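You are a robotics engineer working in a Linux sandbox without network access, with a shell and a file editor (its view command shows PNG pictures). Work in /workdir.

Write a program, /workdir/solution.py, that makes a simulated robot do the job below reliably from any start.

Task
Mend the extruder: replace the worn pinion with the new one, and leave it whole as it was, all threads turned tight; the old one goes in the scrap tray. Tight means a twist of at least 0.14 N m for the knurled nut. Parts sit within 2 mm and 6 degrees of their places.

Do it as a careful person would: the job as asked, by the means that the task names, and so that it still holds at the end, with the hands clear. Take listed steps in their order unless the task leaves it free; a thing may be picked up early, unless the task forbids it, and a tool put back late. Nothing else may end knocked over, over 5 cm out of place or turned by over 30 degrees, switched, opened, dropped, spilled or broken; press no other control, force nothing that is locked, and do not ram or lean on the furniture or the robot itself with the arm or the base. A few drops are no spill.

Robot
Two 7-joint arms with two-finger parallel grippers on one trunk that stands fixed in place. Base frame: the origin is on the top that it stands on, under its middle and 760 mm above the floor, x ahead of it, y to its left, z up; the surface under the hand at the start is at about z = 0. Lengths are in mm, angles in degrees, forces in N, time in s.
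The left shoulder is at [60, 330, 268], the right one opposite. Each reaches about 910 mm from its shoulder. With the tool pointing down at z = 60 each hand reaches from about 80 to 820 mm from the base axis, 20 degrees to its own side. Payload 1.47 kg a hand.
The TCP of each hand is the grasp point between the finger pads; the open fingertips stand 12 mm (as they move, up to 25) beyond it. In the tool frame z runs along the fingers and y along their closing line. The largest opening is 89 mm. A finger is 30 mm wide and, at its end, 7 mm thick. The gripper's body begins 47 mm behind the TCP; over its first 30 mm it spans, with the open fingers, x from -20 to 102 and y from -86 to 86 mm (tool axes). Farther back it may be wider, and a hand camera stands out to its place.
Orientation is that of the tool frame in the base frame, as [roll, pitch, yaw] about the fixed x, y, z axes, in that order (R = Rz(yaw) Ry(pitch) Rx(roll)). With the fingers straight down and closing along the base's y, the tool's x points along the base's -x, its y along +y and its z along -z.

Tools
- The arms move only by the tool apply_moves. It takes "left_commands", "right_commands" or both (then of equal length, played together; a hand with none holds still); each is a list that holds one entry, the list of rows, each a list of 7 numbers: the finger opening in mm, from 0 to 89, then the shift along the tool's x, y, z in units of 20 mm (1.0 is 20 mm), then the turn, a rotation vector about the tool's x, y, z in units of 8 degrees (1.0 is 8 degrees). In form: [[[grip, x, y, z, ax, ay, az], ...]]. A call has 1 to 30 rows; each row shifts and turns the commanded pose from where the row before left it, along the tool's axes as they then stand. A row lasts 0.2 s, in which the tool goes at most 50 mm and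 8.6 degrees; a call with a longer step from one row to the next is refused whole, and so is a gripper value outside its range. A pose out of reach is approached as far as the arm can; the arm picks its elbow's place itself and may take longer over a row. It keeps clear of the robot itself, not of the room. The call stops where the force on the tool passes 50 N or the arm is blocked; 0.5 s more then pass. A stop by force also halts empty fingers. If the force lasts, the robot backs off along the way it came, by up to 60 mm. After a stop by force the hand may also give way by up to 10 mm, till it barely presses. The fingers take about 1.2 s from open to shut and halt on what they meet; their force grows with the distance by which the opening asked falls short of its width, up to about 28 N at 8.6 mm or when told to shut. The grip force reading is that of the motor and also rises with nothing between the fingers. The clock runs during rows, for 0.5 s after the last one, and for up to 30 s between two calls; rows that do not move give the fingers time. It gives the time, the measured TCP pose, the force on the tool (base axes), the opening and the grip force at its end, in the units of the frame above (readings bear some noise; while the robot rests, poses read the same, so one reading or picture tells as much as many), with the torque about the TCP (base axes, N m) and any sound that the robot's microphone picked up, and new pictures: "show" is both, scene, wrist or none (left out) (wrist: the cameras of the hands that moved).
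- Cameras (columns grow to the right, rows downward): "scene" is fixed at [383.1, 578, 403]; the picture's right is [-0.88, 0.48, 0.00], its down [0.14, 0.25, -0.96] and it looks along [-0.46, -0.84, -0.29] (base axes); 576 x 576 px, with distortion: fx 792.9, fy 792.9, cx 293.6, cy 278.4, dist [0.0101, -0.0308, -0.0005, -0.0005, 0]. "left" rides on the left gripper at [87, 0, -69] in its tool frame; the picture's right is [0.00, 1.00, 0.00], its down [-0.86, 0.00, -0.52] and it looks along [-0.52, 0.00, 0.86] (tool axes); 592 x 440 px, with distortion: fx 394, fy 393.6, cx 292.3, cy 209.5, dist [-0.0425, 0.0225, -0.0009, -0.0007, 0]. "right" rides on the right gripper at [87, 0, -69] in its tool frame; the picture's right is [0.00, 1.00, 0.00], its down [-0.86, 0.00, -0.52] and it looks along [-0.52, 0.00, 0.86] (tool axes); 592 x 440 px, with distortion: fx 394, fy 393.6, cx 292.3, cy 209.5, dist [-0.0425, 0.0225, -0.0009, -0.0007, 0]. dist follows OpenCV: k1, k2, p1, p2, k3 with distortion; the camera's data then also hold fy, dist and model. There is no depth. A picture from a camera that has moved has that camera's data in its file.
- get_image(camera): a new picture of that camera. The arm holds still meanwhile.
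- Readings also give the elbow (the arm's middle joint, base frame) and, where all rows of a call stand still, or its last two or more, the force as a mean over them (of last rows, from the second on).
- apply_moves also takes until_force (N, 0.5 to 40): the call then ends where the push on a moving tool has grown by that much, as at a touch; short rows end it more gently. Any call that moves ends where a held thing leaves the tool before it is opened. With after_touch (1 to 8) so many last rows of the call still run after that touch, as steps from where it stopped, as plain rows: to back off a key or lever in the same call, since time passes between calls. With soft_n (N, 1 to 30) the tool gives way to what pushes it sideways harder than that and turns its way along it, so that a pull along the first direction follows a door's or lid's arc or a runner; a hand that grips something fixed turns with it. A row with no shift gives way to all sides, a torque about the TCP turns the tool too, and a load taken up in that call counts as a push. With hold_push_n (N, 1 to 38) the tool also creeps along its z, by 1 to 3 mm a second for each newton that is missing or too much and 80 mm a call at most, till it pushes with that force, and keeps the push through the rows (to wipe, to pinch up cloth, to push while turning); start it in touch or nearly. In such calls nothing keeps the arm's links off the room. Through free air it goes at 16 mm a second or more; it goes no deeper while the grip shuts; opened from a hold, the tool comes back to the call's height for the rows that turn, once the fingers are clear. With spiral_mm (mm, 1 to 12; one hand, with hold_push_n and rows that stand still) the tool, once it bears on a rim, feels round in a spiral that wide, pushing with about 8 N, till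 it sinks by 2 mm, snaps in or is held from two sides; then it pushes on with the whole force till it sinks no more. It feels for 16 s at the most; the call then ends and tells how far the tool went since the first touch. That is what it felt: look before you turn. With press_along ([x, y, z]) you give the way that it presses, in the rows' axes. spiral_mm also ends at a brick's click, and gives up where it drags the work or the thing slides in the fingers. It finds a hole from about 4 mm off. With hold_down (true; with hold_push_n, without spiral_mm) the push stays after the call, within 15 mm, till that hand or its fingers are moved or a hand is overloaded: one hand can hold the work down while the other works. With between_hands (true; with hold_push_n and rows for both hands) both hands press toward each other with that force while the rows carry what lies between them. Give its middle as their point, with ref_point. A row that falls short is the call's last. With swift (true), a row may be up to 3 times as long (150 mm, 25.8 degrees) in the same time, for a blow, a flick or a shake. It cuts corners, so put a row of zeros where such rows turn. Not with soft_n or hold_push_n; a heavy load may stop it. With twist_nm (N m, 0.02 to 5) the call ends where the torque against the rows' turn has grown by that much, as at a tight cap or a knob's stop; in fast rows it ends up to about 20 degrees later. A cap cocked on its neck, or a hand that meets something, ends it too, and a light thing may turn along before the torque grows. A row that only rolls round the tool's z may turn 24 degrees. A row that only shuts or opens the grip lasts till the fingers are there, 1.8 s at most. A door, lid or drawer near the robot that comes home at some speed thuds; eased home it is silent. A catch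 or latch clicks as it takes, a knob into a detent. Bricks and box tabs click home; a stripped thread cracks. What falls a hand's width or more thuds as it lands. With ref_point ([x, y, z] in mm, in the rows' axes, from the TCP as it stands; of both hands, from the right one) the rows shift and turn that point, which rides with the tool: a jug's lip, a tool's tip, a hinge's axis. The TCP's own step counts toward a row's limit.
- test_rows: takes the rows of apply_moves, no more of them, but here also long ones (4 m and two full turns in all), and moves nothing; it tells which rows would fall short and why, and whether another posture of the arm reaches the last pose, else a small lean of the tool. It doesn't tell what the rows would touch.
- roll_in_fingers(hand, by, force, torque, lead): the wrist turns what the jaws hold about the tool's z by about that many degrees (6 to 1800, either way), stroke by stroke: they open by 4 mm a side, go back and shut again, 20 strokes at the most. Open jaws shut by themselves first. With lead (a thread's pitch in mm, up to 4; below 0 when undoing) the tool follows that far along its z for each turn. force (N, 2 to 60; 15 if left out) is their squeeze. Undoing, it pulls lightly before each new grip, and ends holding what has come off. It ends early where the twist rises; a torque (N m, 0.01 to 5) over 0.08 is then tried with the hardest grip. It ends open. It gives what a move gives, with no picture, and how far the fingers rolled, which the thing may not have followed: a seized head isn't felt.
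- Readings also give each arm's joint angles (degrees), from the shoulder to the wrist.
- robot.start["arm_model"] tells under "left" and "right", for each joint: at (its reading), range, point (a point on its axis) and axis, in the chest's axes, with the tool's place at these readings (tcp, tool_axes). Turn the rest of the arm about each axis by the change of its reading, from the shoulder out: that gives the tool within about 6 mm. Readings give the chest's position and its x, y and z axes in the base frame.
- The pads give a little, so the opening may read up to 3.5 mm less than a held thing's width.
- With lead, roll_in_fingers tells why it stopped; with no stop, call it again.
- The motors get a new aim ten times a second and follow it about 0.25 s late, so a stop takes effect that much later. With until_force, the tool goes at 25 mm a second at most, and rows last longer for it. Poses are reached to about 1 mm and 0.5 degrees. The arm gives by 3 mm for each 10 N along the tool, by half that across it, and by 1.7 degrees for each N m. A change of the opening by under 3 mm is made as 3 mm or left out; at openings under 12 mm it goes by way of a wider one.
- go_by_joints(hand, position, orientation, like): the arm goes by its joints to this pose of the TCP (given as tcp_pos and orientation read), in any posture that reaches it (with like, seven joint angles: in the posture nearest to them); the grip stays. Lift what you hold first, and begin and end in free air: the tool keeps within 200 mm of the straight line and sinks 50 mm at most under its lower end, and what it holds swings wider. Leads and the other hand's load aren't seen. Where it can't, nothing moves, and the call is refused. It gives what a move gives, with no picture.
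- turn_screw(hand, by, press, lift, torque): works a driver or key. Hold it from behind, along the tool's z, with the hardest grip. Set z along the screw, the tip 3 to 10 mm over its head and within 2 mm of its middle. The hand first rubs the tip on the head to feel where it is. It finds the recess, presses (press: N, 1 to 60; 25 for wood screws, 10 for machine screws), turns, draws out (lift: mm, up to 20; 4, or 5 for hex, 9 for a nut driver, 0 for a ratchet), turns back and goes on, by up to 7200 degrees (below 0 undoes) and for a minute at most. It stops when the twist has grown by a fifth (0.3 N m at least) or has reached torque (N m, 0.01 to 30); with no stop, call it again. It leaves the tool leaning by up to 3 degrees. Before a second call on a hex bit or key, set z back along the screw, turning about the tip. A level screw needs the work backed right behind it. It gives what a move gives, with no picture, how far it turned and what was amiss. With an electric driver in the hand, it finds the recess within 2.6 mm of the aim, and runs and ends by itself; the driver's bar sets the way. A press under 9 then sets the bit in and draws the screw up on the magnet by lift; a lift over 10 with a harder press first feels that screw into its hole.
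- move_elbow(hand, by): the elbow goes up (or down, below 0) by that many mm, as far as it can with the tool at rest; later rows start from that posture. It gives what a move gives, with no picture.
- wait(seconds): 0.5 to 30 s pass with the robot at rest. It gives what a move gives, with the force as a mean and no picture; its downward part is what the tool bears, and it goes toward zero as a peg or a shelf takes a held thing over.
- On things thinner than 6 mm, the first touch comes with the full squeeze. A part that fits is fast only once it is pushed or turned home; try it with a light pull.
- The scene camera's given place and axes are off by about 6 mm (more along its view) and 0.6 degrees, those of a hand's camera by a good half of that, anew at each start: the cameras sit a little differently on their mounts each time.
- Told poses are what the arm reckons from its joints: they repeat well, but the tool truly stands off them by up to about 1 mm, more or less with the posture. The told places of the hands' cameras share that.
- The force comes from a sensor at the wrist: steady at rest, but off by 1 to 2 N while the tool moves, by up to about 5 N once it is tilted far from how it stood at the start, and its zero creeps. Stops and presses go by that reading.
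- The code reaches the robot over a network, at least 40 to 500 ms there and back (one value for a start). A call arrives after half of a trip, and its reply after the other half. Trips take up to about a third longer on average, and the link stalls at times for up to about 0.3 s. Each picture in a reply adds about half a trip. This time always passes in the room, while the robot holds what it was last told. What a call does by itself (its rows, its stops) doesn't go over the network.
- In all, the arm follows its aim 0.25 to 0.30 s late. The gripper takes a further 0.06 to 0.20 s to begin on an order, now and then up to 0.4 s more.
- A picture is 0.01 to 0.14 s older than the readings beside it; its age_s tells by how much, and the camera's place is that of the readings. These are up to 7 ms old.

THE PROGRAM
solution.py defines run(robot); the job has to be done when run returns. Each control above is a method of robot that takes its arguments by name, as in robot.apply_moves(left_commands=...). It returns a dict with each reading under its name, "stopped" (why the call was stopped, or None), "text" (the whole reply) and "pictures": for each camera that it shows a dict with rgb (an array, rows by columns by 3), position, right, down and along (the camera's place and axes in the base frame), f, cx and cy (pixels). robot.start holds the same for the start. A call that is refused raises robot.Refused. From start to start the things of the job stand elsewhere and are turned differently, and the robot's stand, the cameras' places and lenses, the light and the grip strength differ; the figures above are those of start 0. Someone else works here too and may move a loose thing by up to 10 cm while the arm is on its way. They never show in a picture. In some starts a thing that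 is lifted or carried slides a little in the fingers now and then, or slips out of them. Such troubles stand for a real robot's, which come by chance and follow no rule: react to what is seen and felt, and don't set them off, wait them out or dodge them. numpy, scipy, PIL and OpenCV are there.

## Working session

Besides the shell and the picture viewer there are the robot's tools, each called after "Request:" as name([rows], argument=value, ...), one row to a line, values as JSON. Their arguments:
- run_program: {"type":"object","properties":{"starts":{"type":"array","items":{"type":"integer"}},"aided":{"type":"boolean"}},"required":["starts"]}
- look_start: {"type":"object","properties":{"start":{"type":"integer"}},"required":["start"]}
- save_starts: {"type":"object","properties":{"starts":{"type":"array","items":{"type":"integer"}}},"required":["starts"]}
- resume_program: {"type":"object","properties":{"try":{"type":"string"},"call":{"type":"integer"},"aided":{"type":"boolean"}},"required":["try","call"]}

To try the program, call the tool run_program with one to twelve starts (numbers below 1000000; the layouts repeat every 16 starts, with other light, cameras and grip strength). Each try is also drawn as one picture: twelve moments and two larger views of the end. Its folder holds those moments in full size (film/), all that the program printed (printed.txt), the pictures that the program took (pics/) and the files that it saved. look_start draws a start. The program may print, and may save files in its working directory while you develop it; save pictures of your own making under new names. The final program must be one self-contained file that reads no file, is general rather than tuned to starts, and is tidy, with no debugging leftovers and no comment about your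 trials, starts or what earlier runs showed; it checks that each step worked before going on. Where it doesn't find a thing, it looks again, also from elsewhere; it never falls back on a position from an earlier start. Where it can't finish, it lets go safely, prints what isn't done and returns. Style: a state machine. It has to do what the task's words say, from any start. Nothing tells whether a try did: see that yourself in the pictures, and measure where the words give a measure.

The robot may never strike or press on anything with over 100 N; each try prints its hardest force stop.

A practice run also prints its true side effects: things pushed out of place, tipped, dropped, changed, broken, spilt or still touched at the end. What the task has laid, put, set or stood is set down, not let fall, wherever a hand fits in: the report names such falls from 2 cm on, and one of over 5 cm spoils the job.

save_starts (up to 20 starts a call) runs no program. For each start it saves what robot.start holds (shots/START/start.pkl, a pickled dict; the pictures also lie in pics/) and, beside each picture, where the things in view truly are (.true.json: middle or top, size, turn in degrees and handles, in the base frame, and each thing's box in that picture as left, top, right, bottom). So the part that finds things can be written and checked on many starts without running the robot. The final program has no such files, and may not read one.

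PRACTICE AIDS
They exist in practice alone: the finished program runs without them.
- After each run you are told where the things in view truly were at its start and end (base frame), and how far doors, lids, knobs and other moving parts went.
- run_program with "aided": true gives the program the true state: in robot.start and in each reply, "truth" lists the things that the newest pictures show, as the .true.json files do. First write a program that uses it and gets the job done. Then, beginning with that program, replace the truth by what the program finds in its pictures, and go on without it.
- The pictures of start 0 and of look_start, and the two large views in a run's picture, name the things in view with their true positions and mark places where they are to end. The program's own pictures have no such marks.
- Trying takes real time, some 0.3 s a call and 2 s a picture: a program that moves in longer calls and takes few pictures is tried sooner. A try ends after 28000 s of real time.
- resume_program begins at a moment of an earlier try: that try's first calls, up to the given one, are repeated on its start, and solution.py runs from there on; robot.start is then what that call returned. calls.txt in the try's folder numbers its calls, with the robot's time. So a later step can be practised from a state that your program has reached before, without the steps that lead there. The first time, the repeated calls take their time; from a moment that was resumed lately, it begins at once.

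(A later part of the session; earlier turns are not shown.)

View /tmp/m.png

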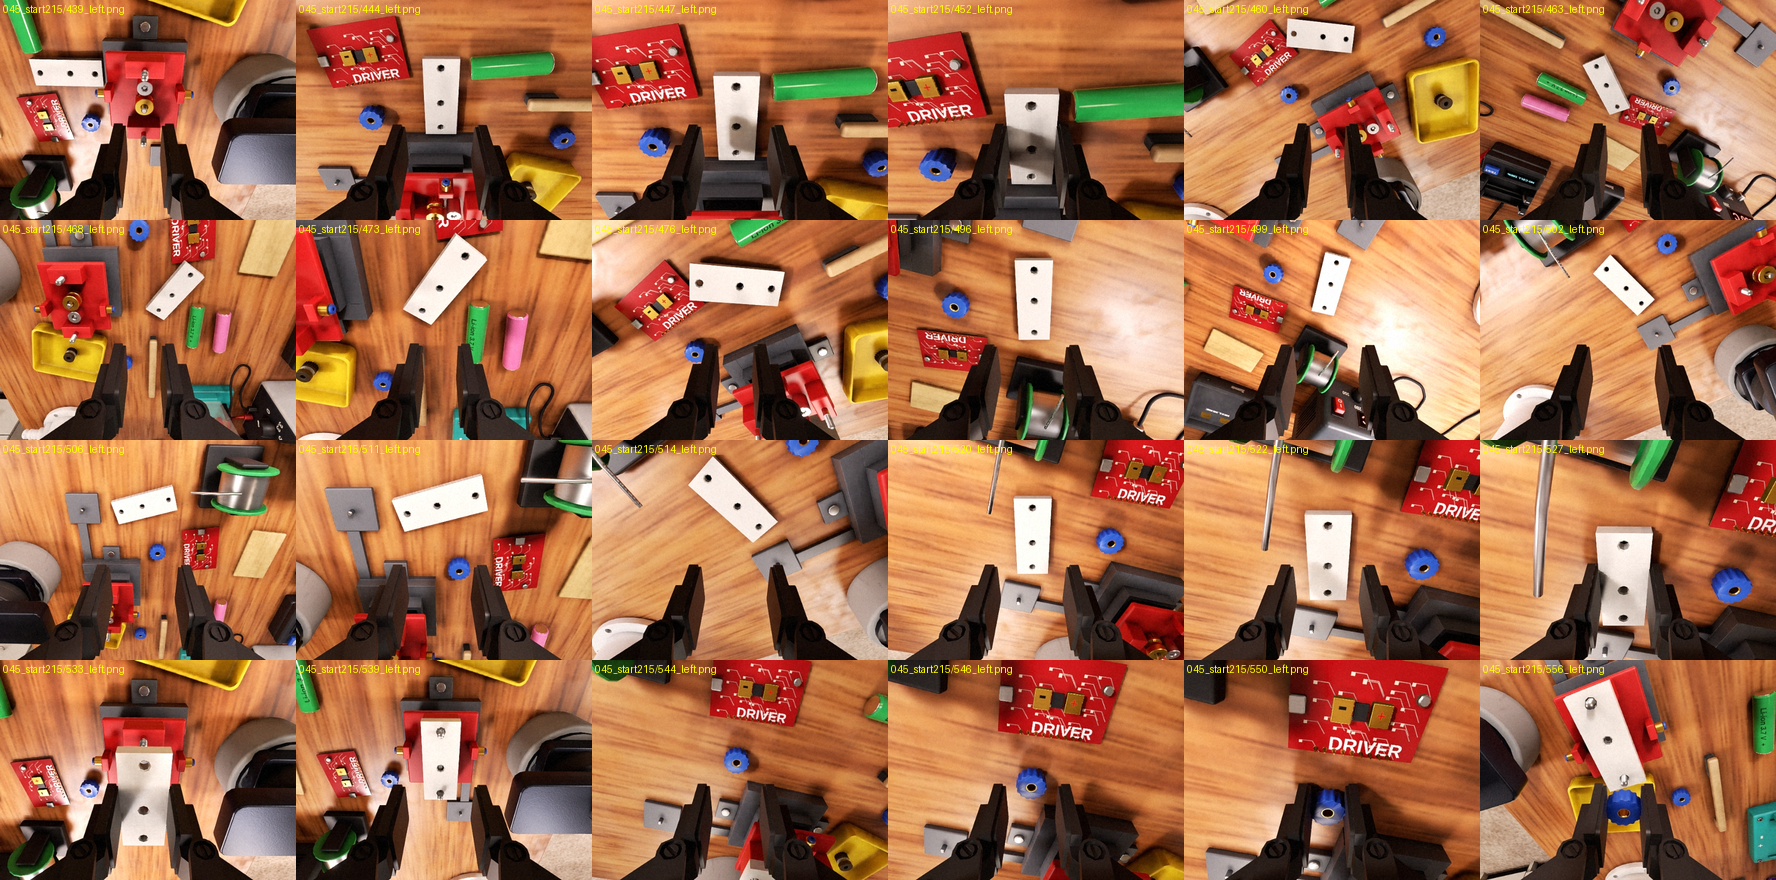

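```bash
cd /workdir; for d in runs/043_start202 runs/044_start208 runs/045_start217; do cmp solution.py $d/solution.py && echo "same as $d"; done; grep -nE "^(import|from) " solution.py; grep -nE "truth|pickle|imwrite|LOG|HOOK" solution.py; grep -h "tight at" runs/04[345]_*/printed.txt | awk '{print $6}' | sort -n | sed -n '1p;$p'; grep -H "Setback\|Not done" runs/04[345]_*/printed.txt
```

```text
same as runs/043_start202
same as runs/044_start208
same as runs/045_start217
6:from contextlib import suppress
7:from dataclasses import dataclass
8:from enum import Enum
9:from itertools import combinations, groupby, product
11:import cv2
12:import numpy as np
13:from scipy import ndimage
14:from scipy.optimize import differential_evolution, least_squares
15:from scipy.spatial.transform import Rotation
0.21
0.31
runs/043_start204/printed.txt:Setback while trying to take off the cover: the cover slipped out of the fingers
runs/045_start215/printed.txt:Setback while trying to fit the cover: the cover slipped out of the fingers
```

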